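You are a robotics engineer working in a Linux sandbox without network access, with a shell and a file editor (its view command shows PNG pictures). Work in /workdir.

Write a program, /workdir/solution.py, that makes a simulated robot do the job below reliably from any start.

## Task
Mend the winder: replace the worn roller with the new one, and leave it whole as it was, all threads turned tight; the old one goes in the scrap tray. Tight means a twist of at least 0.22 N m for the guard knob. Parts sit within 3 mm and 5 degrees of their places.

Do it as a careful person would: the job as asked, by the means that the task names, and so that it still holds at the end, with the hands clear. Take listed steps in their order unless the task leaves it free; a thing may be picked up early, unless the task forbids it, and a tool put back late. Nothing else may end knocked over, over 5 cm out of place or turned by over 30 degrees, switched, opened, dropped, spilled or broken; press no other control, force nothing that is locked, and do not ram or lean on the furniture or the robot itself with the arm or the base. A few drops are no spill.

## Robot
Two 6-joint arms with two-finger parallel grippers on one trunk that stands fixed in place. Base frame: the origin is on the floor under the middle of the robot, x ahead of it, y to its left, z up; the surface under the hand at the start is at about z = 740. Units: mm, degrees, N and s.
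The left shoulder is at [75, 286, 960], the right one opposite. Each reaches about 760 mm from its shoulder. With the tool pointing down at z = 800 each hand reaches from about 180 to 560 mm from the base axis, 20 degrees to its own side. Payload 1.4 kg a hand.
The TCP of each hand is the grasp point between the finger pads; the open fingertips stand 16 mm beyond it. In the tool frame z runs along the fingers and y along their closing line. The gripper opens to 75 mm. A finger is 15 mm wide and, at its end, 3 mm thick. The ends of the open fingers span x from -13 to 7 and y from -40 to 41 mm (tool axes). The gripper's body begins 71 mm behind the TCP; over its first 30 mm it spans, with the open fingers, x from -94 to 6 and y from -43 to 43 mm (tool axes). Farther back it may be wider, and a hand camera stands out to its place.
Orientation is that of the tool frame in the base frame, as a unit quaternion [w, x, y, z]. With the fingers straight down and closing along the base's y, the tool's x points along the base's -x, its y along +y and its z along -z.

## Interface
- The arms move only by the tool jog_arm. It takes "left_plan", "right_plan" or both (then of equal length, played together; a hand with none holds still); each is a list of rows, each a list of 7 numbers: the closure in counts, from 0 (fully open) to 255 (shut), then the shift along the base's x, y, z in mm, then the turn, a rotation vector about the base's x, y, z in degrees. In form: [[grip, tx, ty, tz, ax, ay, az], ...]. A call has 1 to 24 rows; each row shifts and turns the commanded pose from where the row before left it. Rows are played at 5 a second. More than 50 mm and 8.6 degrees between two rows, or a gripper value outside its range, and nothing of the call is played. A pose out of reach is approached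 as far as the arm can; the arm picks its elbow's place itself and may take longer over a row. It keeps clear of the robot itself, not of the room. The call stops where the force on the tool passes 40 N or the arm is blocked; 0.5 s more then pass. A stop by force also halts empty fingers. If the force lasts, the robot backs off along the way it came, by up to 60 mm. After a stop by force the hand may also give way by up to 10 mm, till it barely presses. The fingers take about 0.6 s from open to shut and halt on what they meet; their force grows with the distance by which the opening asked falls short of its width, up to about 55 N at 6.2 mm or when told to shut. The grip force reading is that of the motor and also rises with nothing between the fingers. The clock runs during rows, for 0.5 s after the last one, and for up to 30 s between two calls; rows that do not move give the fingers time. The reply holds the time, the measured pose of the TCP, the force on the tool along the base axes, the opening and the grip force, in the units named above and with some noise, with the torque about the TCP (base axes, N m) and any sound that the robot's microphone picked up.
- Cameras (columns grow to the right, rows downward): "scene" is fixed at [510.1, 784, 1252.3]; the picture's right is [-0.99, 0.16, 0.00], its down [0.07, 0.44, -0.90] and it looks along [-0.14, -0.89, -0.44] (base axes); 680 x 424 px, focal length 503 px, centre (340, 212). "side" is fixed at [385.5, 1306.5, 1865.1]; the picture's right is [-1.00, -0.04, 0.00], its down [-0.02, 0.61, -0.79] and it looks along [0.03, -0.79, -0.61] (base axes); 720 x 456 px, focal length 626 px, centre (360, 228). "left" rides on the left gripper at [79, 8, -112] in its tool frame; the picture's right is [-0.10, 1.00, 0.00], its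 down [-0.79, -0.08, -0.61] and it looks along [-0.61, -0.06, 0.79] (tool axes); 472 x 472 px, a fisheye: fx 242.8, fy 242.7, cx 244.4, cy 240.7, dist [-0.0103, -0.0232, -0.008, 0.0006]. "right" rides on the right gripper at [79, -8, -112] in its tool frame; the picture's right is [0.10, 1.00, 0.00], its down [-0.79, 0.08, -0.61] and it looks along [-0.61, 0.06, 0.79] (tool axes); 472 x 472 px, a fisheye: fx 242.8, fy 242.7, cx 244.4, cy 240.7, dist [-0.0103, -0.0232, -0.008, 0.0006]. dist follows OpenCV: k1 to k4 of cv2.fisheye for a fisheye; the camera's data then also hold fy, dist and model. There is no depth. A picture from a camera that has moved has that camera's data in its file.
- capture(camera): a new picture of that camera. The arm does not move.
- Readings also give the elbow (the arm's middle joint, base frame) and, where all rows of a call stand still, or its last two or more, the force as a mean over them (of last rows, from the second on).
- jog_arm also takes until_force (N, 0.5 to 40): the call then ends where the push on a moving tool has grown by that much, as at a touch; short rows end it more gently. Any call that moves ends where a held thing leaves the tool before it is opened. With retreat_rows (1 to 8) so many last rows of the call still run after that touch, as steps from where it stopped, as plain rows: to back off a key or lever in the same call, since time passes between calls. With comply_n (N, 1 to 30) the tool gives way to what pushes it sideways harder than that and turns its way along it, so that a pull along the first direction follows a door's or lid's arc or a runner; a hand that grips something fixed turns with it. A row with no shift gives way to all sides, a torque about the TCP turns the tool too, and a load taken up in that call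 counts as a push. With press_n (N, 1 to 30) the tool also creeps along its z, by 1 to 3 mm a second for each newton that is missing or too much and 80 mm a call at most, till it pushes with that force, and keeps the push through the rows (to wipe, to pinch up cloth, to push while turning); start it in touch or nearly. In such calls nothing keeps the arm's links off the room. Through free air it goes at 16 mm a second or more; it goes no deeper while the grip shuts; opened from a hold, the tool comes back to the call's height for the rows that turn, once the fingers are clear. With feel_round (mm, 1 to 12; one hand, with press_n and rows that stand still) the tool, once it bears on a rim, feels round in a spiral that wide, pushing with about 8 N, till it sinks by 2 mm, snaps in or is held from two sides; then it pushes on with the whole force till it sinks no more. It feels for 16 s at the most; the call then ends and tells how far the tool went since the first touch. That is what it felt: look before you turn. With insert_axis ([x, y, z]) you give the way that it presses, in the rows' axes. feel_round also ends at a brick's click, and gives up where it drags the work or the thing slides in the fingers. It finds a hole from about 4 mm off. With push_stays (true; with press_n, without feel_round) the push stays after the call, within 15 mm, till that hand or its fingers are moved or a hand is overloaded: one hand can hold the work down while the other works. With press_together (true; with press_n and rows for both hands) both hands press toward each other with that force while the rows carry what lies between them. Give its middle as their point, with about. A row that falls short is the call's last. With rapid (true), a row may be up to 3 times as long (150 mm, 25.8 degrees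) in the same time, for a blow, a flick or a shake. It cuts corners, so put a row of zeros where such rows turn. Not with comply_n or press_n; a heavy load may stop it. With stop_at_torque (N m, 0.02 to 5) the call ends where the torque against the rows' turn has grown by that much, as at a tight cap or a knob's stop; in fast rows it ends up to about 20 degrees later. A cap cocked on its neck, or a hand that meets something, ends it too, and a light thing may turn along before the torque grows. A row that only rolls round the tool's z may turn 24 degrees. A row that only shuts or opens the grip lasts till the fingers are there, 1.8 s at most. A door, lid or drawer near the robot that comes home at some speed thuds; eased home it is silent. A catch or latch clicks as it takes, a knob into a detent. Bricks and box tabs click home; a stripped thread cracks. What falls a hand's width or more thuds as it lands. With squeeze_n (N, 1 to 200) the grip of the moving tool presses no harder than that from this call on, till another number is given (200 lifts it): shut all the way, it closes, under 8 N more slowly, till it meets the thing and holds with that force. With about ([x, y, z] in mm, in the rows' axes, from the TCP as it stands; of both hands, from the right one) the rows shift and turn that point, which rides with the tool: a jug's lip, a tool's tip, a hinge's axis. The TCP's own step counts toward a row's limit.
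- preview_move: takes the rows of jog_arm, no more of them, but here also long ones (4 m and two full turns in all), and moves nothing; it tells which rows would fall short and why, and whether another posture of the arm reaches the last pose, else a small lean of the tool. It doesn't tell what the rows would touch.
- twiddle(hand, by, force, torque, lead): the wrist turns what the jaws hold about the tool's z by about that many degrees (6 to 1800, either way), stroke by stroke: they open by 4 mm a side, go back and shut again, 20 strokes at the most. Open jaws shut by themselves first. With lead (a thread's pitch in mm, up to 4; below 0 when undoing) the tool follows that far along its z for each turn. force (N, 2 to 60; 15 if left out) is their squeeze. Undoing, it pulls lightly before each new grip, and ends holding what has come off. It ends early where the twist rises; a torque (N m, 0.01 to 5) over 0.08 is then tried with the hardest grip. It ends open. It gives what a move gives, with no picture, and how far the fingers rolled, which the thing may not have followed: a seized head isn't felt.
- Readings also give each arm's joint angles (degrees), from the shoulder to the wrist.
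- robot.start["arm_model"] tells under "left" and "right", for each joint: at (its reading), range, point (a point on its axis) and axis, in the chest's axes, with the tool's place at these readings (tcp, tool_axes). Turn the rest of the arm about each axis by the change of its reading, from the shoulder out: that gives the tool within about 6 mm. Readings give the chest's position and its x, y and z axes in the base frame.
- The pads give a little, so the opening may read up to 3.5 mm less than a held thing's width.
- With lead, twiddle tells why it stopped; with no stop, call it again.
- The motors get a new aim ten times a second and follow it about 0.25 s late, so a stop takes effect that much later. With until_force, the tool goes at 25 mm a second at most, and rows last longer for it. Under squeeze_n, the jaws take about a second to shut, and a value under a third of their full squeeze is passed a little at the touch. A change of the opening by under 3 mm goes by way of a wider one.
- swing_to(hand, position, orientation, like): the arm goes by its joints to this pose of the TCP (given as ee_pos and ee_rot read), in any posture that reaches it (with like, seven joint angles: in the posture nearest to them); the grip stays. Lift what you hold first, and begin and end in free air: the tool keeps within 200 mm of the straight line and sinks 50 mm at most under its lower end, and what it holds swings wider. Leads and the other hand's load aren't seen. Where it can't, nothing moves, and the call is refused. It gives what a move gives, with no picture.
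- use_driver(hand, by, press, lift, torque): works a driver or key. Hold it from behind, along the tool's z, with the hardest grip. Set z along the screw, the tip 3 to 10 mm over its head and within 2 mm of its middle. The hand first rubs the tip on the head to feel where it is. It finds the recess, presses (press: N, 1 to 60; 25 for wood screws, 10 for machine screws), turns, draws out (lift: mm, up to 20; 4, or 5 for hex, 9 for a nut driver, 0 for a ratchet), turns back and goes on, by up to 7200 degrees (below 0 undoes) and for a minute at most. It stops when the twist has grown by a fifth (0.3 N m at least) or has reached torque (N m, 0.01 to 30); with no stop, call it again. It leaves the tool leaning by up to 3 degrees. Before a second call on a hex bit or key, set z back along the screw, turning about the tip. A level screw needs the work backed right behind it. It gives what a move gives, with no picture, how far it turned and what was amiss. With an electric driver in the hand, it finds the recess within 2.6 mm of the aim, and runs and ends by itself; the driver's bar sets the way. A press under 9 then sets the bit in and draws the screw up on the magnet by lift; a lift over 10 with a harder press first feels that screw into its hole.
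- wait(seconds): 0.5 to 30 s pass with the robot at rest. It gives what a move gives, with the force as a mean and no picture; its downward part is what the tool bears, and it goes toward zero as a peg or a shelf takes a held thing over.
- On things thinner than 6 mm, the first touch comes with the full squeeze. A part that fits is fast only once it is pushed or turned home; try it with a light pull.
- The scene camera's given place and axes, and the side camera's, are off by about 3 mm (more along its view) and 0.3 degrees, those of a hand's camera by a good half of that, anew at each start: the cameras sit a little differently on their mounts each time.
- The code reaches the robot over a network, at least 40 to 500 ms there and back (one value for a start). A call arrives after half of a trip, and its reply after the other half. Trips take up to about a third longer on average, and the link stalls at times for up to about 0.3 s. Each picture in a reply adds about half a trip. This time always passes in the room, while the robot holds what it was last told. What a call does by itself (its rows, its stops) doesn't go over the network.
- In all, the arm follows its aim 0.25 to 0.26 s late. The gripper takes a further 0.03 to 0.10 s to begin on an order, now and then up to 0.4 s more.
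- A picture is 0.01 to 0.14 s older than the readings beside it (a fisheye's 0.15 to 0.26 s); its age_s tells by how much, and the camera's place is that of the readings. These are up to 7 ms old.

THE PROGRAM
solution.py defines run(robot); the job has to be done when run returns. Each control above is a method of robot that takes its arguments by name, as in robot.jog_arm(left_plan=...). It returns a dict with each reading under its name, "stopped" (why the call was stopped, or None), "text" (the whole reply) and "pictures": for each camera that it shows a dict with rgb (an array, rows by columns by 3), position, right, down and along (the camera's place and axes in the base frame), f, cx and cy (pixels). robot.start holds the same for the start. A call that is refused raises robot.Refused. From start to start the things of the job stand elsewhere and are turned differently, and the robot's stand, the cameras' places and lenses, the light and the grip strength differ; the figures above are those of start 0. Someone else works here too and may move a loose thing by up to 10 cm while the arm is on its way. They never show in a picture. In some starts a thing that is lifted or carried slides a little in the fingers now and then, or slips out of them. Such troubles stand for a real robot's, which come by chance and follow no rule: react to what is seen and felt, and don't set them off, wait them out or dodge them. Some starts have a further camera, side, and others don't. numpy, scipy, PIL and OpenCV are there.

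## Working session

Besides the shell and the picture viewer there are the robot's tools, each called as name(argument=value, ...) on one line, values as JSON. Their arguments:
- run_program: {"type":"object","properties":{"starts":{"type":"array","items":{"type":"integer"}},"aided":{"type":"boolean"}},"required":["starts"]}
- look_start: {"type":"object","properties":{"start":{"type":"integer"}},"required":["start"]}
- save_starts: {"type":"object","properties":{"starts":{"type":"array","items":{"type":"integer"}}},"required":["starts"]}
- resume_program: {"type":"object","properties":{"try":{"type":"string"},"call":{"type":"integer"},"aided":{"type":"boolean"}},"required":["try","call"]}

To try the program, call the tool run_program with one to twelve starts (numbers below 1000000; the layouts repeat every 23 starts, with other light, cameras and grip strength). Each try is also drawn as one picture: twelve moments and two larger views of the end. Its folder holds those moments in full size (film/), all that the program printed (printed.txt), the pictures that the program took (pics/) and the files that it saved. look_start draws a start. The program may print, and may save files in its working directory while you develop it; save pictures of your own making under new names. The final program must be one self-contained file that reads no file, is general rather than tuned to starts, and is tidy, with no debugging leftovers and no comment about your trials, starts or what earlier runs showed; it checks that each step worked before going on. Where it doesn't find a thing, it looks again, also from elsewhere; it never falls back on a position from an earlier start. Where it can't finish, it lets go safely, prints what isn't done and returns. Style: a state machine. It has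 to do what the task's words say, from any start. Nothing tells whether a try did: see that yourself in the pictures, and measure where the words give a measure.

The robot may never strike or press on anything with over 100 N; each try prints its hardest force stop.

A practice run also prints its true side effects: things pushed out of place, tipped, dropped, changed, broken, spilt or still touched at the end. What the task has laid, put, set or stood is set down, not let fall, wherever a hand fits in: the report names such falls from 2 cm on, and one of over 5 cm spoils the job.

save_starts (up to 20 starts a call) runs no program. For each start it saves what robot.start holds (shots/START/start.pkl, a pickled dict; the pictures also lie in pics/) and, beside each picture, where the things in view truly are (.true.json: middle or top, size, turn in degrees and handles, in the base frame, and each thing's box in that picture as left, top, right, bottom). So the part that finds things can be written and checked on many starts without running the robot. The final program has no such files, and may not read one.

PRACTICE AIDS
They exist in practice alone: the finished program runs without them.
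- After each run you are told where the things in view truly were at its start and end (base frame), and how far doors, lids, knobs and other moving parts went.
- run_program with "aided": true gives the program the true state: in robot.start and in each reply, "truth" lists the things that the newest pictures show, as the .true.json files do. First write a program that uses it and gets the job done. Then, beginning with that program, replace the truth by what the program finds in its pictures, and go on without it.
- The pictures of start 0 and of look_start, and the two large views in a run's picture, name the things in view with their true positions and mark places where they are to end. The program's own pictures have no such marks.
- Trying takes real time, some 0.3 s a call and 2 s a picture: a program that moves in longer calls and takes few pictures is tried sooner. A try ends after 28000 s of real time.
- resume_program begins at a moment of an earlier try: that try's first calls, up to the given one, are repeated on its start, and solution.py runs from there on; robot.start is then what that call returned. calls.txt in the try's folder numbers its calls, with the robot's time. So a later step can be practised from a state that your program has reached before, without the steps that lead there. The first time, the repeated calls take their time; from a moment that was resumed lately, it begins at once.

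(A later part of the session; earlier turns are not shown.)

```bash
cd /workdir && cat src/d_arm.py
```

```text
# ---------------------------------------------------------------- the arms

JOINTS = [0, 1, 3, 4, 5, 6]
EASY_POSTURE = vec(20, 35, 80, 55, 90, 0)
FULL_OPENING = 75.0
SHOULDER = np.eye(6)[1]
ELBOW, LEAST_BEND = 2, 35.0                              # a straighter arm strays far from its readings
STAND_BOX = vec((-500, -600, -900), (168, 600, -105))    # from the chest
STIFFNESS = vec(1.4, 1.4, 1.4, 0.4, 0.4, 0.15)           # N m per degree
LAG = vec(0.58, 0.25, 0.6, 1.0, 0.9, 0.9)                # degrees by which friction holds a joint back,
LAG_PER_LEVER = vec(0, 3.9, 2.0, 0, 0, 0)                # and how that grows per metre of lever
LOCAL_DOUBT = vec(1.3, 1.3, 1.3, 0.35, 0.35, 0.2)


def grid_points(xs, ys, zs):
    return np.stack(np.meshgrid(xs, ys, zs), axis=-1).reshape(-1, 3).astype(float)


def finger_points(opening, side):
    """Points on one wedge-shaped finger, in the tool frame."""
    back, out, depth = grid_points(np.linspace(0, 1, 6), (0, 1), np.arange(0, 73, 9)).T
    thickness = np.interp(depth, (0, 36, 72), (3, 13, 34)) * (1 - 0.5 * back)
    return np.c_[5 - back * (18 + 1.1 * depth), side * (opening / 2 + out * thickness), 16 - depth]


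def palm_points(opening):
    return grid_points(np.linspace(-94, 4, 6), np.linspace(-1, 1, 7) * (opening / 2 + 30), (-58, -85))


def body_points(opening):
    wrist = grid_points((-80, -45, -10), (-35, 0, 35), (-115, -150, -190))
    stalk = grid_points((10, 25, 40), (-12, 12), (-106,))
    camera = grid_points((62, 79, 96), (-24, 0, 24), (-96, -128))
    return np.vstack([palm_points(opening), wrist, stalk, camera])


def hand_points(opening):
    return np.vstack([finger_points(opening, -1), finger_points(opening, 1), body_points(opening)])


OPEN_HAND = hand_points(60)


def eased(count):
    """Fractions of a way that start and end slowly."""
    even = np.arange(1, count + 1) / count
    return 0.2 * even + 0.8 * even ** 2 * (3 - 2 * even)


class Chain:
    """The kinematics of one arm, in the base frame."""

    def __init__(self, model, chest):
        self.zero = np.array(model["at"], float)[JOINTS]
        self.limits = np.array(model["range"], float)[JOINTS]
        self.points = np.array(model["point"], float)[JOINTS] + chest
        axes = np.array(model["axis"], float)[JOINTS]
        self.axes = axes / np.linalg.norm(axes, axis=1, keepdims=True)
        self.tool = Pose(model["tcp"] + chest, nearest_rotation(np.array(model["tool_axes"], float).T))

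    def forward(self, q):
        """The tool's pose at the joint angles q, and its Jacobian per degree."""
        link, axes, points = Pose(np.zeros(3)), [], []
        for R, axis, point in zip(turn(self.axes * (q - self.zero)[:, None]), self.axes, self.points):
            axes.append(link.R @ axis)
            points.append(link.at(point))
            link = link * Pose(point - R @ point, R)
        tool = link * self.tool
        return tool, np.vstack([np.radians(np.cross(axes, tool.p - np.array(points))).T, np.array(axes).T])

    def pose(self, q):
        return self.forward(q)[0]

    def levers(self, q):
        """How far the tool rises with each joint, in metres per radian."""
        return np.degrees(self.forward(q)[1][2]) / 1000

    def solve(self, pose, q):
        """The joint angles near q that give this pose, or None."""
        for _ in range(25):
            tool, jacobian = self.forward(q)
            error = tool.to(pose)
            if abs(error).max() < 0.005:
                return q
            step = np.linalg.solve(jacobian.T @ jacobian + 1e-3 * np.eye(6), jacobian.T @ error)
            q = q + step * min(1.0, 25 / abs(step).max())
        return None

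    def margin(self, q):
        return float(np.minimum(q - self.limits[:, 0], self.limits[:, 1] - q).min())


class Arm:
    """One arm: where it truly is in the winder's frame, and moves that allow for its joints' friction."""

    def __init__(self, robot, hand):
        start = robot.start
        self.robot, self.hand = robot, hand
        chest = np.array(start["chest position"], float)
        self.chain, self.stand = Chain(start["arm_model"][hand], chest), STAND_BOX + chest
        self.mount = Pose(start[hand + "_ee_pos"], self.chain.tool.R).inverse() * View(start["pictures"][hand]).told
        self.lag, self.sag = LAG, np.zeros(6)
        self.grip, self.side = 0, 1 if hand == "left" else -1
        self.part = self.held = None
        self._take(start)
        self.rest()
        self.last_seen = self.aim
        self.refer_to(Pose(TABLE_HEIGHT * UP))

    def _take(self, reply):
        hand = self.hand
        self.reply = reply
        self.q = np.array(reply[hand + "_joint angles"], float)[JOINTS]
        tool, jacobian = self.chain.forward(self.q)
        reach = jacobian[:3]
        self.q += reach.T @ np.linalg.solve(reach @ reach.T + 4 * np.eye(3), reply[hand + "_ee_pos"] - tool.p)
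        self.gap = reply[hand + "_finger_gap"]
        self.twist = reply[hand + "_moment"][2]
        return reply

    # -- readings and truth

    def refer_to(self, winder):
        """Take the winder to stand about here in the base frame, and forget what pictures have shown."""
        self.winder = winder
        self.errors = np.zeros(16)
        self.doubt = np.diag(np.r_[1, 1, 1, 4, 2, 2, 40, 40, 8, 4, LOCAL_DOUBT] ** 2)

    def base(self, errors=None):
        """The arm's base frame as seen from the winder."""
        errors = self.errors if errors is None else errors
        return standing(errors[6:9], errors[9]) * self.winder.inverse()

    def _true_pose(self, q, errors):
        """Errors: the joints' offsets (6), the base's shift and turn (4), and a local rest (6)."""
        return (self.base(errors) * self.chain.pose(q + errors[:6])).nudged(errors[10:])

    def pose_at(self, q):
        return self._true_pose(q, self.errors)

    @property
    def pose(self):
        return self.pose_at(self.q)

    def joints_for(self, pose, near=EASY_POSTURE):
        """The joint readings at which the tool truly is at this pose, or None."""
        target = self.base().inverse() * pose.nudged(-self.errors[10:])
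        q = self.chain.solve(target, near + self.errors[:6])
        return None if q is None else q - self.errors[:6]

    def margin_at(self, pose):
        """How many degrees the arm has to spare at this pose, to its limits and its stand; below 0 out of reach."""
        q = self.joints_for(pose)
        if q is None:
            return -90.0
        return min(self.chain.margin(q) - 8, (q[ELBOW] - LEAST_BEND) / 3, self.room_to_stand(q) / 2 - 5)

    def room_to_stand(self, q):
        return clearance(self.chain.pose(q).at(OPEN_HAND), [self.stand])

    def within_reach(self, pose):
        """The pose with the fingers swung outwards as far as the arm needs to get there, or None."""
        outwards = pose.p - self.base().at(self.chain.points[0])
        axis = np.cross(outwards, UP) / norm(outwards[:2])
        leaning = (Pose(pose.p, turn(axis * angle) @ pose.R) for angle in range(0, 50, 4))
        return next((pose for pose in leaning if self.margin_at(pose) >= 0), None)

    def near(self, pose):
        reached = self.within_reach(pose)
        if reached is None:
            raise Trouble(f"the {self.hand} arm cannot reach {pose.p.round()}")
        return reached

    def capture(self):
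        """A new picture, with the hand itself blacked out."""
        view = View(self.robot.capture(camera=self.hand)["pictures"][self.hand])
        view.pose = self.mount
        for side in (-1, 1):
            finger = finger_points(self.gap, side)
            view.black_out(finger[finger[:, 2] > -21])
            view.black_out(finger[finger[:, 2] < -19])
        view.black_out(np.vstack([palm_points(self.gap), grid_points((-10,), (-45, 45), (-200,))]))
        return view

    def locate(self, view):
        """Correct the readings by the plate's edges in a new picture. Returns how many edge points agree."""
        here = self.chain.pose(self.q)
        moved = self.last_seen.to(here)
        kept = 0.95 * np.exp(-norm(moved[:3]) / 200 - norm(moved[3:]) / 90)
        fading = np.r_[np.ones(10), np.full(6, kept)]
        self.last_seen = here
        self.errors = self.errors * fading
        self.doubt = self.doubt * np.outer(fading, fading)
        self.doubt[10:, 10:] += np.diag(LOCAL_DOUBT ** 2 * (1 - kept ** 2))
        pose = self.pose
        effect = np.stack([pose.to(self._true_pose(self.q, self.errors + 0.01 * e)) for e in np.eye(16)], axis=1) / 0.01
        before = effect @ self.doubt @ effect.T

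        def misfit_at(step, reach):
            edges = plate_edges(view.placed(pose.nudged(step) * self.mount), reach)
            return lambda trial: distances(view.placed(pose.nudged(trial) * self.mount), *edges)

        reaches = (22, 14, 8, 4, 2, 2) if np.trace(before[:3, :3]) > 40 else (8, 4, 2, 2)
        step, after, agreeing = fit_edges(misfit_at, reaches, before)
        if agreeing >= 30:
            gain = self.doubt @ effect.T @ np.linalg.inv(before)
            self.errors = self.errors + gain @ step
            self.errors[10:] += self.pose.to(pose.nudged(step))
            self.doubt = self.doubt - gain @ (before - after) @ gain.T
        view.pose = self.pose * self.mount
        return agreeing

    def look(self):
        view = self.capture()
        self.locate(view)
        return view

    # -- moves

    def play(self, path, **options):
        """Command a list of joint angles, one a row, allowing for the weight in the hand."""
        offset = self.sag + (self.part.weight if self.part else 0) * self.chain.levers(path[-1]) / STIFFNESS
        poses = [self.chain.pose(q + offset) for q in path]
        longest = 3 if options.get("rapid") else 1
        while poses:
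            rows = []
            while poses and len(rows) < 24:
                step = self.aim.to(poses[0])
                size = max(norm(step[:3]) / 48, norm(step[3:]) / 8.4) / longest
                if size > 1:
                    step /= np.ceil(size)
                else:
                    poses.pop(0)
                rows.append([self.grip, *step])
                self.aim = self.aim.nudged(step)
            reply = self._take(self.robot.jog_arm(**{self.hand + "_plan": rows}, **options))
            if reply["stopped"] or "out of reach" in reply["text"]:
                self.rest()
                raise Trouble(f"the {self.hand} arm was stopped: {reply['stopped'] or 'out of reach'}")

    def rest(self):
        """Aim at where the arm is, after a call that has left the aim unknown."""
        reply = self.reply
        position, orientation = reply[self.hand + "_ee_pos"], reply[self.hand + "_ee_rot"]
        self._take(self.robot.swing_to(hand=self.hand, position=position, orientation=orientation,
                                       like=reply[self.hand + "_joint angles"]))
        self.aim = Pose(position, Rotation.from_quat(np.roll(orientation, -1)).as_matrix())

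    def lag_at(self, q):
        return self.lag + LAG_PER_LEVER * abs(self.chain.levers(q))

    def follow(self, path, relax=True, free=False, **options):
        """Run through the joint angles, leading each joint by its friction.

        After a move through `free` air, learn from how far short the joints have stopped.
        """
        path = np.array([self.q] + list(path))
        steps = np.diff(path, axis=0)
        ways = np.clip(steps / np.clip(0.1 * abs(steps).max(axis=0), 0.03, 0.1), -1, 1)
        leads = ways * [self.lag_at(q) for q in path[1:]]
        rows = [path[0] + 0.8 * leads[0], *(path[1:] + leads), path[-1] + leads[-1]]
        self.play(rows + [path[-1]] * relax, **options)
        if free:
            self._learn(path[-1], np.trunc(ways[-1]) * (ways[-1] * (path[-1] - path[0]) > 0.5))

    def _learn(self, wanted, ways):
        miss = np.clip(wanted - self.q, -0.6, 0.6) * abs(ways)
        self.lag = np.clip(self.lag + 0.2 * miss * ways, LAG - 0.5, LAG + 0.5)
        self.sag = np.clip(self.sag + 0.15 * miss, -1, 1)

    def through(self, poses, **options):
        path = [self.q]
        for pose in poses:
            path.append(self.joints_for(pose, path[-1]))
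            if path[-1] is None or self.chain.margin(path[-1]) < 3 or path[-1][ELBOW] < LEAST_BEND - 9:
                raise Trouble(f"the {self.hand} arm cannot reach {poses[-1].p.round()}")
        self.follow(path[1:], **options)

    def line(self, pose, speed=60.0, **options):
        """Go straight to the pose."""
        start = self.pose
        step = start.to(pose)
        count = int(np.ceil(1.4 * max(norm(step[:3]) * 5 / speed, norm(step[3:]) / 7.5))) + 1
        self.through([start.nudged(step * part) for part in eased(count)], **options)

    def swing(self, q):
        """Go through free air to these joint angles."""
        before, step = self.q, self.pose.to(self.pose_at(q))
        count = int(np.ceil(1.4 * max(norm(step[:3]) / 30, abs(q - before).max() / 7.5))) + 1
        self.follow([before + (q - before) * part for part in eased(count)], free=True)

    def effects(self):
        """How the tool shifts and turns per degree of each joint."""
        jacobian, axes = self.chain.forward(self.q)[1], self.base().R
        return np.vstack([axes @ jacobian[:3], axes @ jacobian[3:]])

    def arc(self):
        """The tool's shift per millimetre of rise if only the shoulder moves."""
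        shift = self.effects()[:3] @ SHOULDER
        return shift / shift[2]

    def dip(self, height):
        """Sink to this height by the shoulder alone, so that no other joint's friction leads the tool astray."""
        self._nudge(SHOULDER * min(0, height - self.pose.p[2]) / (self.effects()[2] @ SHOULDER))

    def trim(self, pose, above=0.0, within=0.7, height=2.5, lean=1.2, tries=10):
        """Close in, with as few joints as will do, on the place `above` a pose from which a dip leads to it."""
        onto_arc = np.eye(6)
        onto_arc[:2, 2] = -self.arc()[:2]
        weight = onto_arc / vec(within, within, height, lean, lean, lean)[:, None]
        pose = pose.shifted(above * self.arc())
        for _ in range(tries):
            error = weight @ self.pose.to(pose)
            if max(norm(error[:2]), abs(error[2]), norm(error[3:])) < 1:
                return
            effects, scatter = weight @ self.effects(), 0.2 * self.lag_at(self.q)
            best = (np.inf, None)
            for choice in range(1, 64):
                used = np.array([choice >> j & 1 for j in range(6)], bool)
                step = np.zeros(6)
                step[used] = np.linalg.lstsq(effects[:, used], error, rcond=None)[0]
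                cost = np.sum((error - effects @ step) ** 2) + np.sum((effects * scatter * used) ** 2)
                if cost < best[0]:
                    best = (cost, step)
            goal = self.q + best[1]
            self._nudge(best[1])
            self._learn(goal, np.sign(best[1]))

    def _nudge(self, step):
        start, lead = self.q, self.lag_at(self.q) * np.sign(step)
        self.play([start + 0.7 * lead, *(start + lead + part * step for part in (0.33, 0.67, 1, 1)), start + step])

    def _work_fingers(self, grip, **options):
        self.grip = grip
        self._take(self.robot.jog_arm(**{self.hand + "_plan": [[grip, 0, 0, 0, 0, 0, 0]] * 2}, **options))

    def open(self, opening):
        self.part = self.held = None
        self._work_fingers(int(np.clip(round(255 * (1 - opening / FULL_OPENING)), 0, 255)))

    def shut(self, squeeze):
        self._work_fingers(255, squeeze_n=squeeze)
```

```bash
cd /workdir && cat src/e_bench.py
```

```text
# ---------------------------------------------------------------- handling parts

HOVER = 45.0
SQUEEZE = 30.0
LEANS, ALL_LEANS = range(0, 41, 5), range(-40, 51, 5)
SPOTS = [(-120, y) for y in range(-200, 161, 60)] + [(x, y) for x in (-100, -40, 20) for y in (-270, -330, -390)]
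LOOKOUTS = ((-110, 60, 0), (-90, 300, 0), (40, 90, -80), (30, 340, -50), (-90, -110, -20))   # the left hand's x, y, yaw
LOOKOUT_HEIGHT = 175.0
OFFSETS = ((0, 0), (0, 0), (1.5, 0), (-1.5, 0), (0, 1.5), (0, -1.5))    # round a pin's middle, one for each attempt


def opening_for(part):
    return part.width + 17


def lean_of(held):
    """The tool's lean at which a part that is held like this stands upright."""
    return float(np.degrees(np.arctan2(-held.R[0, 2], -held.R[2, 2])))


def beyond(value, allowed):
    return max(0, min(allowed) - value, value - max(allowed))


class Bench:
    """Both arms and where the loose parts are: finding, picking up, carrying and setting down."""

    def __init__(self, robot):
        self.right, self.left = Arm(robot, "right"), Arm(robot, "left")
        self.busy = self.left
        self.places = {part: part.seat for part in (KNOB, GUARD, COLLAR, WORN_ROLLER)}

    def is_seated(self, part):
        return part in self.places and self.places[part] is part.seat

    def obstacles(self, *left_out):
        loose = [part.box(place) for part, place in self.places.items() if part not in left_out]
        return [TABLE_BOX, PLATE_BOX, BLOCK_BOX, *FITTINGS, *loose]

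    def grounds(self, part):
        """The boxes on which the part may come to rest."""
        boxes = [TABLE_BOX, PLATE_BOX, BLOCK_BOX]
        for other, height in ((GUARD, 4), (WORN_ROLLER, 24), (NEW_ROLLER, 24), (TRAY, TRAY_FLOOR)):
            if other is not part and other in self.places:
                low, high = other.box(self.places[other])
                boxes.append((low, (*high[:2], low[2] + height)))
        return boxes

    # -- getting about

    def take_turn(self, arm):
        """Let this arm work, with the other one out at its own side."""
        idle = self.busy
        if idle is not arm:
            self.travel(idle, idle.base() * pointing_down([300, idle.side * 380, TABLE_HEIGHT + 220], lean=10))
            self.busy = arm

    def travel(self, arm, goal):
        """Go to the goal, as low as is clear of everything on the way."""
        start, boxes = arm.pose, self.obstacles()
        shape = hand_points(arm.gap)
        if arm.part:
            shape = np.vstack([shape, arm.held.at(arm.part.points)])
        last = arm.joints_for(arm.near(goal))
        for height in np.arange(min(start.p[2], goal.p[2]), 300, 15):
            first, second = (q if height <= pose.p[2] else arm.joints_for(arm.near(Pose([*pose.p[:2], height], pose.R)))
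                             for pose, q in ((start, arm.q), (goal, last)))
            way = first + np.outer(np.linspace(0, 1, 16), second - first)
            if all(clearance(arm.pose_at(q).at(shape), boxes) > 12 and arm.room_to_stand(q) > 3 for q in way):
                break
        for q in [first] * (first is not arm.q) + [second] + [last] * (second is not last):
            arm.swing(q)

    def lookout(self, arm, number):
        x, y, yaw = LOOKOUTS[number]
        return pointing_down([x, arm.side * y, LOOKOUT_HEIGHT], arm.side * yaw, 10)

    def lift(self, arm, height):
        """Raise the tool straight up to about this height."""
        goal = Pose([*arm.pose.p[:2], height], arm.pose.R)
        for _ in range(3):
            if arm.pose.p[2] < height - 5:
                arm.line(arm.near(goal), speed=40)

    # -- looking

    def see(self, part, view):
        """Note where the part is, if this picture shows it."""
        expected = self.places.get(part)
        by_seat = part.seat is not None and expected is not None and norm((expected.p - part.seat.p)[:2]) < 60
        place = part.seat if by_seat and is_on_seat(view, part) else spot_part(view, part, self.grounds(part), expected)
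        if place is not None:
            self.places[part] = place
        return place is not None

    def see_neighbours(self, view, part, point):
        """Note whether other loose parts have been moved near this point."""
        for other, place in self.places.items():
            if other is not part and place is not other.seat and norm(place.p - point) < 170:
                now = spot_part(view, other, self.grounds(other), place)
                if now is not None and 15 < norm(now.p - place.p) < 120:
                    self.places[other] = now

    def find(self, part):
        """Look for the part: from here, from over its last place, and then all over the table with either hand."""
        first = self.busy
        view = first.look()
        if self.see(part, view):
            return view
        for arm in (first, self.left if first is self.right else self.right):
            lookouts = [self.lookout(arm, number) for number in range(len(LOOKOUTS))]
            if part in self.places:
                over = [*self.places[part].p[:2], LOOKOUT_HEIGHT]
                lookouts = [pointing_down(over, -arm.side * yaw, 10) for yaw in (0, 80)] + lookouts
            for lookout in filter(arm.within_reach, lookouts):
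                self.take_turn(arm)
                self.travel(arm, lookout)
                view = arm.look()
                if self.see(part, view):
                    return view
        self.places.pop(part, None)
        raise Trouble(f"the {part.name} is nowhere to be seen")

    def holds(self, arm):
        return arm.part is not None and abs(arm.gap - arm.part.width) < 4

    def check_hold(self, arm):
        """Make sure that the part is still held, and see whether it has shifted in the fingers. Returns the picture."""
        part = arm.part
        if not self.holds(arm):
            raise Trouble(f"the {part.name} has slipped out of the fingers")
        view = arm.look()
        place = arm.pose * arm.held
        fits = [fit_part(view, part, place.shifted(-drop * UP), vec(0.7, 0.7, 3, 2, 2, 0.5), (4, 2, 2))
                for drop in (0, 4, 8, 12)]
        ratings = [rating(view, part, *fit) for fit in fits]
        slid = fits[np.argmax(ratings)][0]
        print("   hold", part.name, np.round(ratings, 2), place.to(slid))
        aside = (slid.p - place.p) * (1, 1, 0)
        if max(ratings) > 0.45 and place.p[2] - slid.p[2] > 3:
            arm.held = arm.pose.inverse() * slid
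        elif max(ratings) > 0.7 and norm(aside) > 0.5:
            arm.held = arm.pose.inverse() * place.shifted(aside * (1 - 0.5 / norm(aside)))
        return view

    # -- choosing

    def awkwardness(self, arm, part, place, held):
        """How hard it is for the hand to come down to the part at this place; infinite if it cannot."""
        tool, level = place * held.inverse(), part.box(place)[0][2]
        hand, room = tool.at(hand_points(opening_for(part))), np.inf
        if place is not part.seat:
            room = clearance(hand, [box for box in self.obstacles(part, TRAY) if box[1][2] > level + 5])
            room = min(room, tool.at(body_points(60))[:, 2].min() - level - 3)
            if room < 0 or hand[:, 2].min() < level - 7:
                return np.inf
        margin = arm.margin_at(tool)
        hover = arm.within_reach(tool.shifted(HOVER * UP)) if margin >= 0 else None
        if hover is None:
            return np.inf
        behind = (hand[:, 0] - 0.45 * hand[:, 2]).max()     # how far the hand stands out towards the leaflet
        return max(0, 6 - margin) + 0.1 * max(0, 15 - room) ** 2 + 0.3 * max(0, behind - 85) + norm(tool.to(hover)[3:])

    def best_grasp(self, arm, part, place, leans):
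        """The cost of the best grasp, and the part's place and hold for it. It is to stand upright at one of the leans."""
        if place is part.seat:
            options = [(0.15 * lean, (place, part.hold(lean))) for lean in leans]
        else:
            options = [(0.15 * abs(lean) + 0.03 * abs(yaw_of(stance) + 5 * arm.side) + 3 * beyond(lean + tilt, leans)
                        + 0.8 * higher, (stance * part.rest(tilt), part.hold(lean, tilt, higher)))
                       for stance, tilt in part.stances(place) for lean in ALL_LEANS
                       for higher in ((0,) if tilt else (0, 10))]
        return cheapest(options, lambda option: self.awkwardness(arm, part, *option))

    def room_for(self, part, place):
        """The space between the part at this place and the other things on the table."""
        footprint = place.at(part.points) * (1, 1, 0)
        return min(clearance(footprint, self.obstacles(part)[1:]), footprint[:, 0].min() - WORK_AREA[0][0] - 15)

    def best_place(self, arm, spots, surcharge):
        """The best way to set the held part down, as nearly upright as can be, on one of these (cost, point) spots."""
        part, lean = arm.part, lean_of(arm.held)
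        way = 1 if lean > 0 else -1

        def extra(place):
            cost = self.awkwardness(arm, part, place, arm.held)
            return cost + surcharge(place) if cost < np.inf else cost

        for tilt in part.tilts:
            needed = lean - way * tilt
            askew = [angle for angle in (0, 5, 10, 15) if angle <= max(0, abs(needed) - 30)
                     and beyond(needed - np.sign(needed) * angle, ALL_LEANS) < 3]
            options = [(cost + 0.03 * abs(yaw) + angle,
                        standing(point, -arm.side * yaw) * part.rest(way * tilt + np.sign(needed) * angle))
                       for cost, point in spots for yaw in range(-75, 121, 15) for angle in askew]
            place = cheapest(options, extra)[1]
            if place is not None:
                return place
        raise Trouble(f"there is no place for the {part.name}")

    def leans_for_seat(self, part):
        """The leans with which the right hand can bring a part down onto its pins."""
        places = (part.seat, Pose([*part.seat.p[:2], STUD_TOP + 20]))
        margins = {lean: min(self.right.margin_at(place * part.hold(lean).inverse()) for place in places)
                   for lean in LEANS}
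        return [lean for lean in LEANS if margins[lean] >= min(3, max(margins.values()))]

    # -- picking up and setting down

    def hover_over(self, part, arms, leans):
        """Bring the open hand of the first arm that can over the part, wherever that is by then.

        Returns the arm, and the part's place and hold for the grasp.
        """
        if part not in self.places:
            self.find(part)
        for visits in range(5):
            grasps = ((arm, self.best_grasp(arm, part, self.places[part], leans)[1]) for arm in arms)
            arm, grasp = next((pair for pair in grasps if pair[1]), (None, None))
            if arm is None:
                raise Trouble(f"no hand can get at the {part.name}")
            hover = arm.near((grasp[0] * grasp[1].inverse()).shifted(HOVER * UP))
            away = arm.pose.to(hover)
            if visits and arm is self.busy and norm(away[:3]) < 18 and norm(away[3:]) < 20:
                return arm, *grasp
            self.take_turn(arm)
            arm.open(opening_for(part))
            self.travel(arm, hover)
            view = arm.look() if self.is_seated(part) else self.find(part)
            self.see_neighbours(view, part, self.places[part].p)
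        raise Trouble(f"the {part.name} does not stay where it was seen")

    def pick_up(self, part, arms, leans=LEANS):
        """Take the part with the first of these arms that can. Returns that arm."""
        arm, place, held = self.hover_over(part, arms, leans)
        seated = self.is_seated(part)
        arm.line((place * held.inverse()).shifted(6 * arm.arc()), free=True)
        view = arm.look()
        if not seated and not behind_block(view, place.at(part.middle))[0]:
            place, share = fit_resting(view, part, place)
            print("   between", part.name, round(share, 2), round(likeness(view, part, place), 2))
            if rating(view, part, place, share) < 0.35:
                raise Trouble(f"the {part.name} is not between the fingers")
        grasp = place * held.inverse()
        arm.trim(grasp, above=6, within=2, height=3.5, lean=1.5, tries=5)
        arm.dip(grasp.p[2])
        arm.shut(SQUEEZE)
        if abs(arm.gap - part.width) > 3:
            raise Trouble(f"the fingers have missed the {part.name}")
        view = arm.look()
        measured, share = fit_resting(view, part, place)
        print("   grasp", part.name, round(share, 2), place.to(measured), "lean", round(lean_of(held)), "tilt", round(tilt_of(place)), "gap", arm.gap)
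        arm.part = part
        arm.held = arm.pose.inverse() * (measured if share > 0.4 and norm(measured.p - place.p) < 6 else place)
        del self.places[part]
        self.lift(arm, arm.pose.p[2] + (STUD_TOP + 15 - place.p[2] if seated else 30))
        self.check_hold(arm)
        return arm

    def tool_for(self, arm, place):
        """The tool's pose that has the held part at this place."""
        return place * arm.held.inverse()

    def carry_over(self, arm, place):
        """Bring the held part over this place. Returns the picture from there."""
        self.travel(arm, self.tool_for(arm, place).shifted(35 * UP))
        return self.check_hold(arm)

    def lower(self, arm, place):
        """Ease the held part down till it rests on something. Returns how far over this place that is."""
        def left():
            return (arm.pose * arm.held).p[2] - place.p[2]

        for _ in range(3):
            goal = arm.pose.shifted(-(max(0, left()) + 7) * UP)
            arm.line(goal, speed=15)
            if arm.pose.p[2] > goal.p[2] + 3.5:
                break
        arm.play([arm.q])
        print("   lowered", _, (arm.pose * arm.held).p - place.p)
        return left()

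    def release(self, arm, place):
        part = arm.part
        if not self.holds(arm):
            raise Trouble(f"the {part.name} has slipped out of the fingers")
        self.places[part] = place
        arm.open(opening_for(part))
        self.lift(arm, arm.pose.p[2] + HOVER)
        self.find(part)

    def set_down(self, arm, place):
        """From over the place: set the held part down there, and see how it has come to rest."""
        arm.line(self.tool_for(arm, place).shifted(9 * UP))
        if self.lower(arm, place) > 16:
            raise Trouble(f"the {arm.part.name} does not go all the way down")
        self.release(arm, place)

    def lay_aside(self, arm, wish, taker, leans=LEANS):
        """Set the held part down on a free spot near the wish, where the arm `taker` can pick it up well."""
        part = arm.part

        def surcharge(place):
            room = self.room_for(part, place)
            return np.inf if room < 8 else 0.2 * max(0, 25 - room) + min(500, self.best_grasp(taker, part, place, leans)[0])

        place = self.best_place(arm, [(0.05 * norm(vec(*spot) - wish), (*spot, 0)) for spot in SPOTS], surcharge)
        self.see_neighbours(self.carry_over(arm, place), part, place.p)
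        if self.room_for(part, place) < 5:
            raise Trouble(f"the spot for the {part.name} is no longer free")
        self.set_down(arm, place)

    def fetch(self, part, leans, wish):
        """Get the part into the right hand, to stand upright at one of the leans; move or right it first if need be."""
        arm = self.busy
        for _ in range(6):
            if arm.part:
                self.lay_aside(arm, wish, self.right, leans)
            arm = self.pick_up(part, (self.right, self.left), leans)
            lean = lean_of(arm.held)
            if arm is self.right and beyond(lean, leans) < 4 and norm(arm.held.p - part.hold(lean).p) < 6:
                return
        raise Trouble(f"the {part.name} cannot be brought upright into the right hand")

    def thread_on(self, part, entries):
        """Lower the held part over its pins, which it meets at these heights, and leave it seated."""
        arm = self.right

        def at(height, offset=(0, 0)):
            return self.tool_for(arm, Pose([*(part.seat.p[:2] + offset), height]))

        self.travel(arm, at(entries[0] + 18))
        for offset in OFFSETS:
            self.check_hold(arm)
            arm.line(at(entries[0], offset).shifted(6 * arm.arc()), speed=30)
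            for entry, depth in zip(entries, (*entries[1:], entries[-1] - 13)):
                arm.look()
                arm.trim(at(entry, offset), above=4, height=1.5, lean=1)
                print("   over", entry, (arm.pose * arm.held).p, arm.pose.to(at(entry, offset).shifted(4 * arm.arc())))
                arm.dip(at(depth + 4).p[2])
            print("   in", (arm.pose * arm.held).p, arm.reply["right_ft_force"])
            if arm.pose.p[2] < at(entries[-1] - 3.5).p[2]:
                arm.line(at(part.seat.p[2]), speed=25)
                if self.lower(arm, part.seat) < 5:
                    return self.release(arm, part.seat)
            self.lift(arm, at(entries[0] + 15).p[2])
        raise Trouble(f"the {part.name} does not go over its pin")
```

```bash
cd /workdir && cat src/f_job.py; cat tmp/dev.py
```

```text
# ---------------------------------------------------------------- the knob

KNOB_TRAVEL = STUD_TOP - KNOB.seat.p[2]
PULL = 8.0                 # mm that a light pull on the knob asks of the arm
TIGHT = 0.6                # N m as read: well over 0.22 N m, whatever the wrist's friction adds


class Strokes:
    """Turning the knob on its stud, as far with each grip as the right arm can."""

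    def __init__(self, arm):
        self.arm = arm
        yaws, best = np.arange(-90, 151, 15), (0, None)
        for self.lean in range(0, 26, 5):
            reached = [arm.margin_at(self.grip_at(yaw, KNOB_TRAVEL + 20)) > 0 for yaw in yaws]
            for i in range(len(yaws)):
                for j in range(i + 2, min(i + 13, len(yaws))):
                    worth = yaws[j] - yaws[i] + 100 - 2 * self.lean - 0.05 * abs(yaws[i] + yaws[j] - 60)
                    if all(reached[i:j + 1]) and worth > best[0]:
                        best = (worth, (yaws[i], yaws[j], self.lean))
        if best[1] is None:
            raise Trouble("the knob is out of reach")
        self.low, self.high, self.lean = best[1]
        self.middle = (self.low + self.high) / 2
        self.most = int(2 * 360 * KNOB_TRAVEL / THREAD_PITCH / (self.high - self.low))
        print("   strokes", best[1])

    def grip_at(self, yaw, rise=KNOB_TRAVEL - 2):
        return standing(KNOB.seat.p + rise * UP, yaw) * KNOB.hold(self.lean).inverse()

    def take(self, yaw, squeeze, rise=KNOB_TRAVEL - 2, look=False):
        """Open, turn the hand to this yaw and grip the knob."""
        arm = self.arm
        arm.open(KNOB.width + 22)
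        start = yaw_of(arm.pose)
        count = int(abs(yaw - start) / 13) + 2
        arm.through([self.grip_at(start + (yaw - start) * part, rise) for part in eased(count)], rapid=True)
        if look:
            arm.look()
        arm.trim(self.grip_at(yaw, rise), within=2, height=3, lean=2, tries=3)
        arm.shut(squeeze)
        if abs(arm.gap - KNOB.width) > 3:
            raise Trouble("the fingers have missed the knob")

    def poses(self, angles, rises):
        """The tool's poses as the gripped knob is turned and raised by these amounts."""
        axis, here = KNOB.seat, self.arm.pose
        return [axis * standing(rise * UP, angle) * axis.inverse() * here for angle, rise in zip(angles, rises)]

    def turn_to(self, yaw, rise, **options):
        angle = yaw - yaw_of(self.arm.pose)
        parts = eased(int(abs(angle) / 11) + 2)
        self.arm.through(self.poses(angle * parts, rise * parts), rapid=True, **options)

    def comes_off(self):
        """Pull lightly, and tell whether the knob follows."""
        before = self.arm.pose.p[2]
        for needed in (1.2, PULL):
            self.arm.through(self.poses((0, 0, 0), PULL * vec(1, 2, 3) / 3))
            print("   pull", round(self.arm.pose.p[2] - before, 1))
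            if self.arm.pose.p[2] - before < needed:
                return False
        return True

    def unscrew(self):
        """Ends with the knob in the hand."""
        arm = self.arm
        for count in range(self.most):
            self.take(self.low, 45 if count % 8 == 0 else SQUEEZE, look=count % 4 == 0)
            held = arm.pose.inverse() * standing(KNOB.seat.p + KNOB_TRAVEL * UP, yaw_of(arm.pose))
            self.turn_to(self.high, 0.5)
            if self.comes_off():
                arm.part, arm.held = KNOB, held
                return
        raise Trouble("the knob does not come off its stud")

    def start_thread(self, offset):
        """Set the held knob on the stud and turn it. Returns whether the thread has caught."""
        arm = self.arm
        on_stud = standing([*(KNOB.seat.p[:2] + offset), STUD_TOP], self.middle) * arm.held.inverse()
        arm.line(on_stud.shifted(6 * arm.arc()), speed=30)
        arm.look()
        arm.trim(on_stud, above=4, height=1.5)
        print("   over", (arm.pose * arm.held).p)
        arm.dip(on_stud.p[2] - 2.5)
        print("   on", (arm.pose * arm.held).p)
        self.turn_to(self.low, -2)
        print("   turned", (arm.pose * arm.held).p)
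        return not self.comes_off()

    def tighten(self):
        """Run the knob down till it resists, then pull it tight."""
        for count in range(self.most):
            self.take(self.high, 20, look=count % 4 == 3)
            try:
                self.turn_to(self.low, -0.5, relax=False, stop_at_torque=0.3)
                resists = self.arm.twist > 0.25
            except Trouble:
                resists = True
            print("   in", count, round(yaw_of(self.arm.pose)), self.arm.twist)
            if resists and self.pull_tight():
                return
        raise Trouble("the knob does not get tight")

    def pull_tight(self):
        """Turn on slowly with the hardest grip. Returns whether the knob resists as a tight one does."""
        self.take(self.middle + 20, 55, rise=1)
        for count, pose in enumerate(self.poses(-np.arange(3, 46, 3), np.zeros(15))):
            self.arm.through([pose], relax=False)
            print("   twist", round(yaw_of(self.arm.pose), 1), self.arm.twist)
            if self.arm.twist > TIGHT or count > 3 and self.arm.twist < 0.2:
                break
        return self.arm.twist > TIGHT


# ---------------------------------------------------------------- the job

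PARKING = {KNOB: (-40, -270), GUARD: (-120, -20), COLLAR: (-100, -330), NEW_ROLLER: (-100, -270)}
MOST_MISHAPS = 5


class Job(Bench):
    """The states of the job. Each can be begun afresh after a mishap, and returns the next one's name."""

    def survey(self):
        self.calibrate(self.left)
        self.travel(self.left, self.lookout(self.left, 1))
        self.find(TRAY)
        self.calibrate(self.right)
        self.find(NEW_ROLLER)
        return "take_off_knob"

    def take_off_knob(self):
        arm = self.right
        if self.is_seated(KNOB):
            self.reach_for_knob().unscrew()
            del self.places[KNOB]
            self.lift(arm, arm.pose.p[2] + 12)
        self.take_off(KNOB, PARKING[KNOB], arm)
        return "take_off_guard"

    def take_off_guard(self):
        self.take_off(GUARD, PARKING[GUARD], self.right)
        return "take_off_collar"

    def take_off_collar(self):
        self.take_off(COLLAR, PARKING[COLLAR], self.right)
        return "take_off_worn_roller"

    def take_off_worn_roller(self):
        self.take_off(WORN_ROLLER, self.right.base().at([350, 0, 0])[:2], self.left)
        return "scrap_worn_roller"

    def scrap_worn_roller(self):
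        """Only the left arm reaches the tray."""
        arm = self.busy
        if not arm.part and self.is_scrapped():
            return "fit_new_roller"
        if not arm.part:
            arm = self.pick_up(WORN_ROLLER, (self.left, self.right))
        if arm is self.right:
            return "take_off_worn_roller"
        tray = self.places[TRAY]
        place = self.best_place(arm, [(0, tray.p + TRAY_FLOOR * UP)], lambda place: 0)
        self.travel(arm, self.tool_for(arm, place).shifted(55 * UP))
        self.check_hold(arm)
        if not self.see(TRAY, arm.look()):
            self.travel(arm, self.lookout(arm, 1))
            self.find(TRAY)
        if norm(self.places[TRAY].p - tray.p) > 10 or arm.pose.p[2] > 150:
            raise Trouble("the scrap tray is not where it was")
        self.set_down(arm, place)
        if not self.is_scrapped():
            raise Trouble("the worn roller is not in the tray")
        return "fit_new_roller"

    def fit_new_roller(self):
        self.fit(NEW_ROLLER, (PIN_TOP,))
        return "fit_collar"

    def fit_collar(self):
        self.fit(COLLAR, (PIN_TOP,))
        return "fit_guard"

    def fit_guard(self):
        """Held by its tab the guard droops, and meets the stud and the pins a little early."""
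        self.fit(GUARD, (STUD_TOP + 2.5, PIN_TOP + 2))
        return "fit_knob"

    def fit_knob(self):
        arm = self.right
        if self.is_seated(KNOB):
            return "tighten_knob"
        strokes = Strokes(arm)
        self.fetch(KNOB, [strokes.lean], PARKING[KNOB])
        over_stud = standing(KNOB.seat.p + (KNOB_TRAVEL + 18) * UP, strokes.middle)
        for offset in OFFSETS:
            self.travel(arm, self.tool_for(arm, over_stud))
            self.check_hold(arm)
            if strokes.start_thread(offset):
                self.places[KNOB], arm.part = KNOB.seat, None
                return "tighten_knob"
        raise Trouble("the knob's thread does not catch")

    def tighten_knob(self):
        arm = self.right
        strokes = Strokes(arm) if arm.grip == 255 else self.reach_for_knob()
        strokes.tighten()
        arm.open(KNOB.width + 22)
        self.lift(arm, arm.pose.p[2] + HOVER)
        return "inspect"

    def inspect(self):
        arm = self.right
        self.travel(arm, pointing_down(KNOB.seat.p + (-10, 20, 80), lean=10))
        view = arm.look()
        for part in (GUARD, KNOB):
            print("   seat", part.name, part.seat.to(fit_part(view, part, part.seat, vec(0.7, 0.7, 5, 0, 0, 0))[0]))
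            if not is_on_seat(view, part):
                raise Trouble(f"the {part.name} does not sit in its place")
        self.travel(arm, self.lookout(arm, 0))
        return "done"

    # -- steps that the states share

    def calibrate(self, arm):
        self.take_turn(arm)
        for lookout in (None, (280, 100), (330, 220), (250, 0), (250, 330)):
            arm.refer_to(Pose(TABLE_HEIGHT * UP))
            if lookout:
                arm.swing(arm.joints_for(pointing_down([lookout[0], arm.side * lookout[1], 240], lean=12)))
            view = arm.capture()
            winder = spot_winder(view)
            if winder is not None:
                arm.refer_to(winder)
                if arm.locate(view) >= 100:
                    return
        raise Trouble(f"the {arm.hand} hand's camera does not find the winder")

    def reach_for_knob(self):
        """Bring the open right hand round the knob on its stud. Returns the strokes that it can make there."""
        arm = self.right
        self.take_turn(arm)
        arm.open(KNOB.width + 22)
        self.travel(arm, pointing_down(KNOB.seat.p + (-15, 0, 70), lean=10))
        arm.look()
        strokes = Strokes(arm)
        arm.line(strokes.grip_at(max(0, strokes.low), 25))
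        arm.look()
        arm.line(strokes.grip_at(max(0, strokes.low)), speed=40)
        return strokes

    def take_off(self, part, wish, taker):
        """Unless the part already lies on the table, put it there."""
        arm = self.busy
        if not arm.part:
            if part in self.places and part.box(self.places[part])[0][2] < 10:
                return
            arm = self.pick_up(part, (self.right, self.left), self.leans_for_seat(part))
        self.lay_aside(arm, wish, taker)

    def fit(self, part, entries):
        if not self.is_seated(part):
            self.fetch(part, self.leans_for_seat(part), PARKING[part])
            self.thread_on(part, entries)
        if not self.is_seated(part):
            raise Trouble(f"the {part.name} does not sit in its place")

    def is_scrapped(self):
        roller = self.places.get(WORN_ROLLER)
        if roller is None:
            return False
        return (abs(self.places[TRAY].inverse().at(roller.at(WORN_ROLLER.middle))) < (65, 45, 30)).all()

    # -- mishaps

    def recover(self):
        """Lift the working hand clear, and look for a part that it has lost."""
        arm, part = self.busy, self.busy.part
        clear = min(arm.pose.p[2] + HOVER, LOOKOUT_HEIGHT)
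        if part:
            place = arm.pose * arm.held
            arm.shut(SQUEEZE)
            try:
                if self.holds(arm):
                    self.lift(arm, clear)
                    return
            except Trouble:
                pass
            self.places[part] = standing([*place.p[:2], ground_under(place.p, self.grounds(part))], yaw_of(place))
        arm.open(arm.gap + 17 if arm.grip == 255 and arm.gap > 5 else arm.gap)
        self.lift(arm, clear)
        if part:
            arm.open(opening_for(part))
            self.find(part)

    def give_up(self, refused):
        """Leave the hands empty and clear, as far as that can be done."""
        for step in (self.recover, self.empty_hand, self.recover):
            try:
                step()
            except (Trouble, refused) as trouble:
                print(f"letting go: {trouble}")

    def empty_hand(self):
        arm = self.busy
        if arm.part:
            self.lay_aside(arm, arm.pose.p[:2], arm)


STATES = ("survey", "take_off_knob", "take_off_guard", "take_off_collar", "take_off_worn_roller", "scrap_worn_roller",
          "fit_new_roller", "fit_collar", "fit_guard", "fit_knob", "tighten_knob", "inspect")


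def run(robot):
    job, state, mishaps = Job(robot), STATES[0], 0
    while state != "done":
        try:
            if mishaps:
                job.recover()
            state, mishaps = getattr(job, state)(), 0
        except (Trouble, robot.Refused) as trouble:
            mishaps += 1
            print(f"{state}: {trouble}")
            if mishaps > MOST_MISHAPS:
                job.give_up(robot.Refused)
                print("Not done:", ", ".join(STATES[STATES.index(state):]).replace("_", " "))
                return
    print("The winder is mended.")


# ======== DEV
import pickle, sys, types, traceback
np.set_printoptions(precision=2,suppress=True,linewidth=160)
LOG=[]; MOVES=[]; CALLS=[]; PLAYS=[]
PARTS={p.name:p for p in (KNOB,GUARD,COLLAR,WORN_ROLLER,NEW_ROLLER,TRAY)}
class Proxy:
    def __init__(s,robot,n=0): s.r=robot; s.n=n; s.start=robot.start; s.Refused=robot.Refused; s.t=robot.start.get('t',0); s.truth=None; s.state=''
    def __getattr__(s,name):
        f=getattr(s.r,name)
        def call(**k):
            r=f(**k); s.n+=1; s.t=r.get('t',s.t)
            if name=='capture': s.truth=r.get('truth')
            else: CALLS.append((s.n,s.state,name,k,{a:b for a,b in r.items() if a!='pictures'}))
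            if r.get('stopped'): print('   STOP',s.n,r['stopped'])
            extra=[l[:300] for l in r['text'].split('\n') if l.strip() and not l.startswith(('left_','right_','chest','t:'))]
            extra=[l for l in extra if not l.startswith(QUIET)]
            if extra and name!='capture': print('   TEXT',s.n,extra)
            return r
        return call
_capture,_locate,_learn=Arm.capture,Arm.locate,Arm._learn
def locate(arm,v):
    p0=arm.pose; n=_locate(arm,v); t=arm.pose; R=arm.robot
    LOG.append(dict(tag=f'{R.state} {sys._getframe(2).f_code.co_name}',n=n,call=R.n,t=R.t,hand=arm.hand,rgb=v.rgb.astype(np.uint8),gain=v.gain,p=v.pose.p,R=v.pose.R,focal=v.focal,centre=v.centre,dist=v.dist,q=arm.q,gap=arm.gap,tp=t.p,tR=t.R,d=p0.to(t),truth=R.truth,part=arm.part and arm.part.name,held=arm.held and (arm.held.p,arm.held.R)))
    print(f'  pic {len(LOG)-1} call {R.n} {arm.hand[0]} n {n} d {norm(p0.to(t)[:3]):.1f} at',t.p.round(1),round(yaw_of(t)))
    return n
def learn(arm,wanted,ways):
    MOVES.append((arm.hand,sys._getframe(1).f_code.co_name,wanted,arm.q,ways,arm.lag.copy(),arm.sag.copy())); _learn(arm,wanted,ways)
_play=Arm.play
def play(arm,path,**o):
    q0=arm.q; r=_play(arm,path,**o)
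    PLAYS.append(dict(call=arm.robot.n,hand=arm.hand,who=[sys._getframe(i).f_code.co_name for i in (1,2,3)],q0=q0,path=np.array(path),sag=arm.sag.copy(),lag=arm.lag_at(path[-1]),q=arm.q,part=arm.part and arm.part.name,f=arm.reply[arm.hand+'_ft_force'],pose=arm.pose.p,want=arm.pose_at(path[-1]).p))
    return r
Arm.locate,Arm._learn,Arm.play=locate,learn,play
QUIET=('right joints allow','left joints allow','stops so far','stopped in')
class Pk(pickle.Pickler):
    def persistent_id(s,o):
        if isinstance(o,Part): return ('part',o.name)
        if isinstance(o,Proxy): return ('robot',)
        if isinstance(o,type) and o.__name__ in ('Pose','Arm','Chain','Job','Strokes'): return ('cls',o.__name__)
        for p in PARTS.values():
            if p.seat is not None and o is p.seat: return ('seat',p.name)
    def reducer_override(s,o):
        if type(o).__name__ in ('Pose','Arm','Chain','Job','Strokes'): return object.__new__,(type(o),),o.__dict__
        return NotImplemented
def load(f,robot):
    class U(pickle.Unpickler):
        def persistent_load(s,k): return robot if k[0]=='robot' else globals()[k[1]] if k[0]=='cls' else PARTS[k[1]] if k[0]=='part' else PARTS[k[1]].seat
    return U(open(f,'rb')).load()
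def hook(name):
    f=getattr(Job,name)
    def g(job):
        R=job.right.robot; R.state=name
        print(f'STATE {name} call {R.n} t {R.t}')
        try: Pk(open(f'state_{R.n}.pkl','wb')).dump((name,job))
        except Exception as e: print('no pickle')
        if name==STOP: raise SystemExit
        return f(job)
    setattr(Job,name,g)
for _n in list(Job.__dict__):
    if _n in STATES: hook(_n)
RESUME=STOP=MAIN=None
_run=run
def run(robot):
    R=Proxy(robot,RESUME[1] if RESUME else 0)
    try:
        if RESUME:
            name,job=load(f'/workdir/runs/{RESUME[0]}/state_{RESUME[1]}.pkl',R)
            Job.survey=lambda job: name
            Job.__new__=lambda cls,*a: job
            Job.__init__=lambda *a: None
        if MAIN: MAIN(R)
        else: _run(R)
    except BaseException:
        print("TRACE"," | ".join(l.strip() for l in traceback.format_exc().split("\n") if "File" in l or "Error" in l or "Trouble" in l)[-700:])
    print('END call',R.n,'t',R.t)
    pickle.dump(LOG,open('log.pkl','wb')); pickle.dump(MOVES,open('moves.pkl','wb')); pickle.dump(CALLS,open('calls.pkl','wb')); pickle.dump(PLAYS,open('plays.pkl','wb'))
    print('-'*3000)
```

```bash
cd /workdir && ls runs/028_start39 | head -30; cut -c1-220 runs/028_start39/printed.txt | head -170
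```

```text
calls.pkl
calls.txt
film
film.png
log.pkl
moves.pkl
pics
plays.pkl
printed.txt
solution.py
state_113.pkl
state_126.pkl
state_139.pkl
state_152.pkl
state_2.pkl
state_8.pkl
state_99.pkl
STATE survey call 2 t 2.0
  pic 0 call 3 l n 206 d 22.3 at [-174.5  117.3  262. ] -2
  pic 1 call 5 l n 190 d 3.5 at [-88.6 301.1 176.2] 0
  pic 2 call 7 r n 176 d 10.8 at [-144.4 -116.5  255.8] 4
  pic 3 call 8 r n 178 d 1.4 at [-143.9 -115.5  256.7] 4
STATE take_off_knob call 8 t 10.4
  pic 4 call 11 r n 223 d 9.4 at [-12.2 -62.9 151.7] 0
   strokes (np.int64(-60), np.int64(120), 0)
  pic 5 call 13 r n 215 d 1.7 at [  0.7 -54.6 130.1] 0
  pic 6 call 17 r n 124 d 2.4 at [ -4.3 -55.2 111.2] -59
   pull 0.6
   pull 0.7
   pull 0.7
   pull 0.9
  pic 7 call 42 r n 130 d 0.8 at [ -2.2 -54.2 110.9] -60
   pull 0.6
   pull 0.6
   pull 0.7
   pull 0.7
  pic 8 call 65 r n 132 d 0.7 at [ -2.  -55.6 109.8] -59
   pull 0.5
   pull 0.9
   pull 0.6
   pull 0.6
  pic 9 call 88 r n 131 d 0.5 at [ -1.9 -56.5 110.2] -59
   pull 3.7
   pull 6.8
take_off_knob: the fingers have missed the knob
STATE take_off_knob call 99 t 260.2
  pic 10 call 102 r n 207 d 2.9 at [-16.7 -53.7 152.3] 0
   strokes (np.int64(-60), np.int64(120), 0)
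  pic 11 call 104 r n 210 d 1.6 at [ -1.1 -56.4 129.8] 0
  pic 12 call 108 r n 122 d 2.2 at [ -2.1 -56.9 111.6] -59
take_off_knob: the fingers have missed the knob
STATE take_off_knob call 113 t 287.4
  pic 13 call 116 r n 207 d 2.5 at [-16.1 -53.6 153. ] 0
   strokes (np.int64(-60), np.int64(120), 0)
  pic 14 call 118 r n 208 d 1.9 at [ -0.7 -56.4 128.8] 0
  pic 15 call 122 r n 122 d 2.6 at [ -1.6 -56.5 111.5] -59
take_off_knob: the fingers have missed the knob
STATE take_off_knob call 126 t 312.6
  pic 16 call 129 r n 209 d 2.7 at [-16.5 -53.5 153.4] 0
   strokes (np.int64(-60), np.int64(120), 0)
  pic 17 call 131 r n 209 d 1.5 at [ -1.9 -57.2 128.3] 0
  pic 18 call 135 r n 128 d 2.1 at [ -1.7 -56.4 112.7] -59
take_off_knob: the fingers have missed the knob
STATE take_off_knob call 139 t 338.2
  pic 19 call 142 r n 210 d 1.8 at [-16.2 -53.2 153.9] 0
   strokes (np.int64(-60), np.int64(120), 0)
  pic 20 call 144 r n 209 d 1.7 at [ -2.8 -56.1 128.5] 0
  pic 21 call 148 r n 128 d 2.5 at [ -1.7 -56.1 111.2] -60
take_off_knob: the fingers have missed the knob
STATE take_off_knob call 152 t 363.8
  pic 22 call 155 r n 210 d 2.9 at [-17.7 -53.  153.9] 0
   strokes (np.int64(-60), np.int64(120), 0)
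  pic 23 call 157 r n 208 d 1.9 at [ -1.2 -57.3 128.9] 0
  pic 24 call 161 r n 125 d 1.8 at [ -2.3 -56.2 112.8] -59
take_off_knob: the fingers have missed the knob
Not done: take off knob, take off guard, take off collar, take off worn roller, scrap worn roller, fit new roller, fit collar, fit guard, fit knob, tighten knob, inspect
END call 167 t 392.9
----------------------------------------------------------------------------------------------------------------------------------------------------------------------------------------------------------------------------
```

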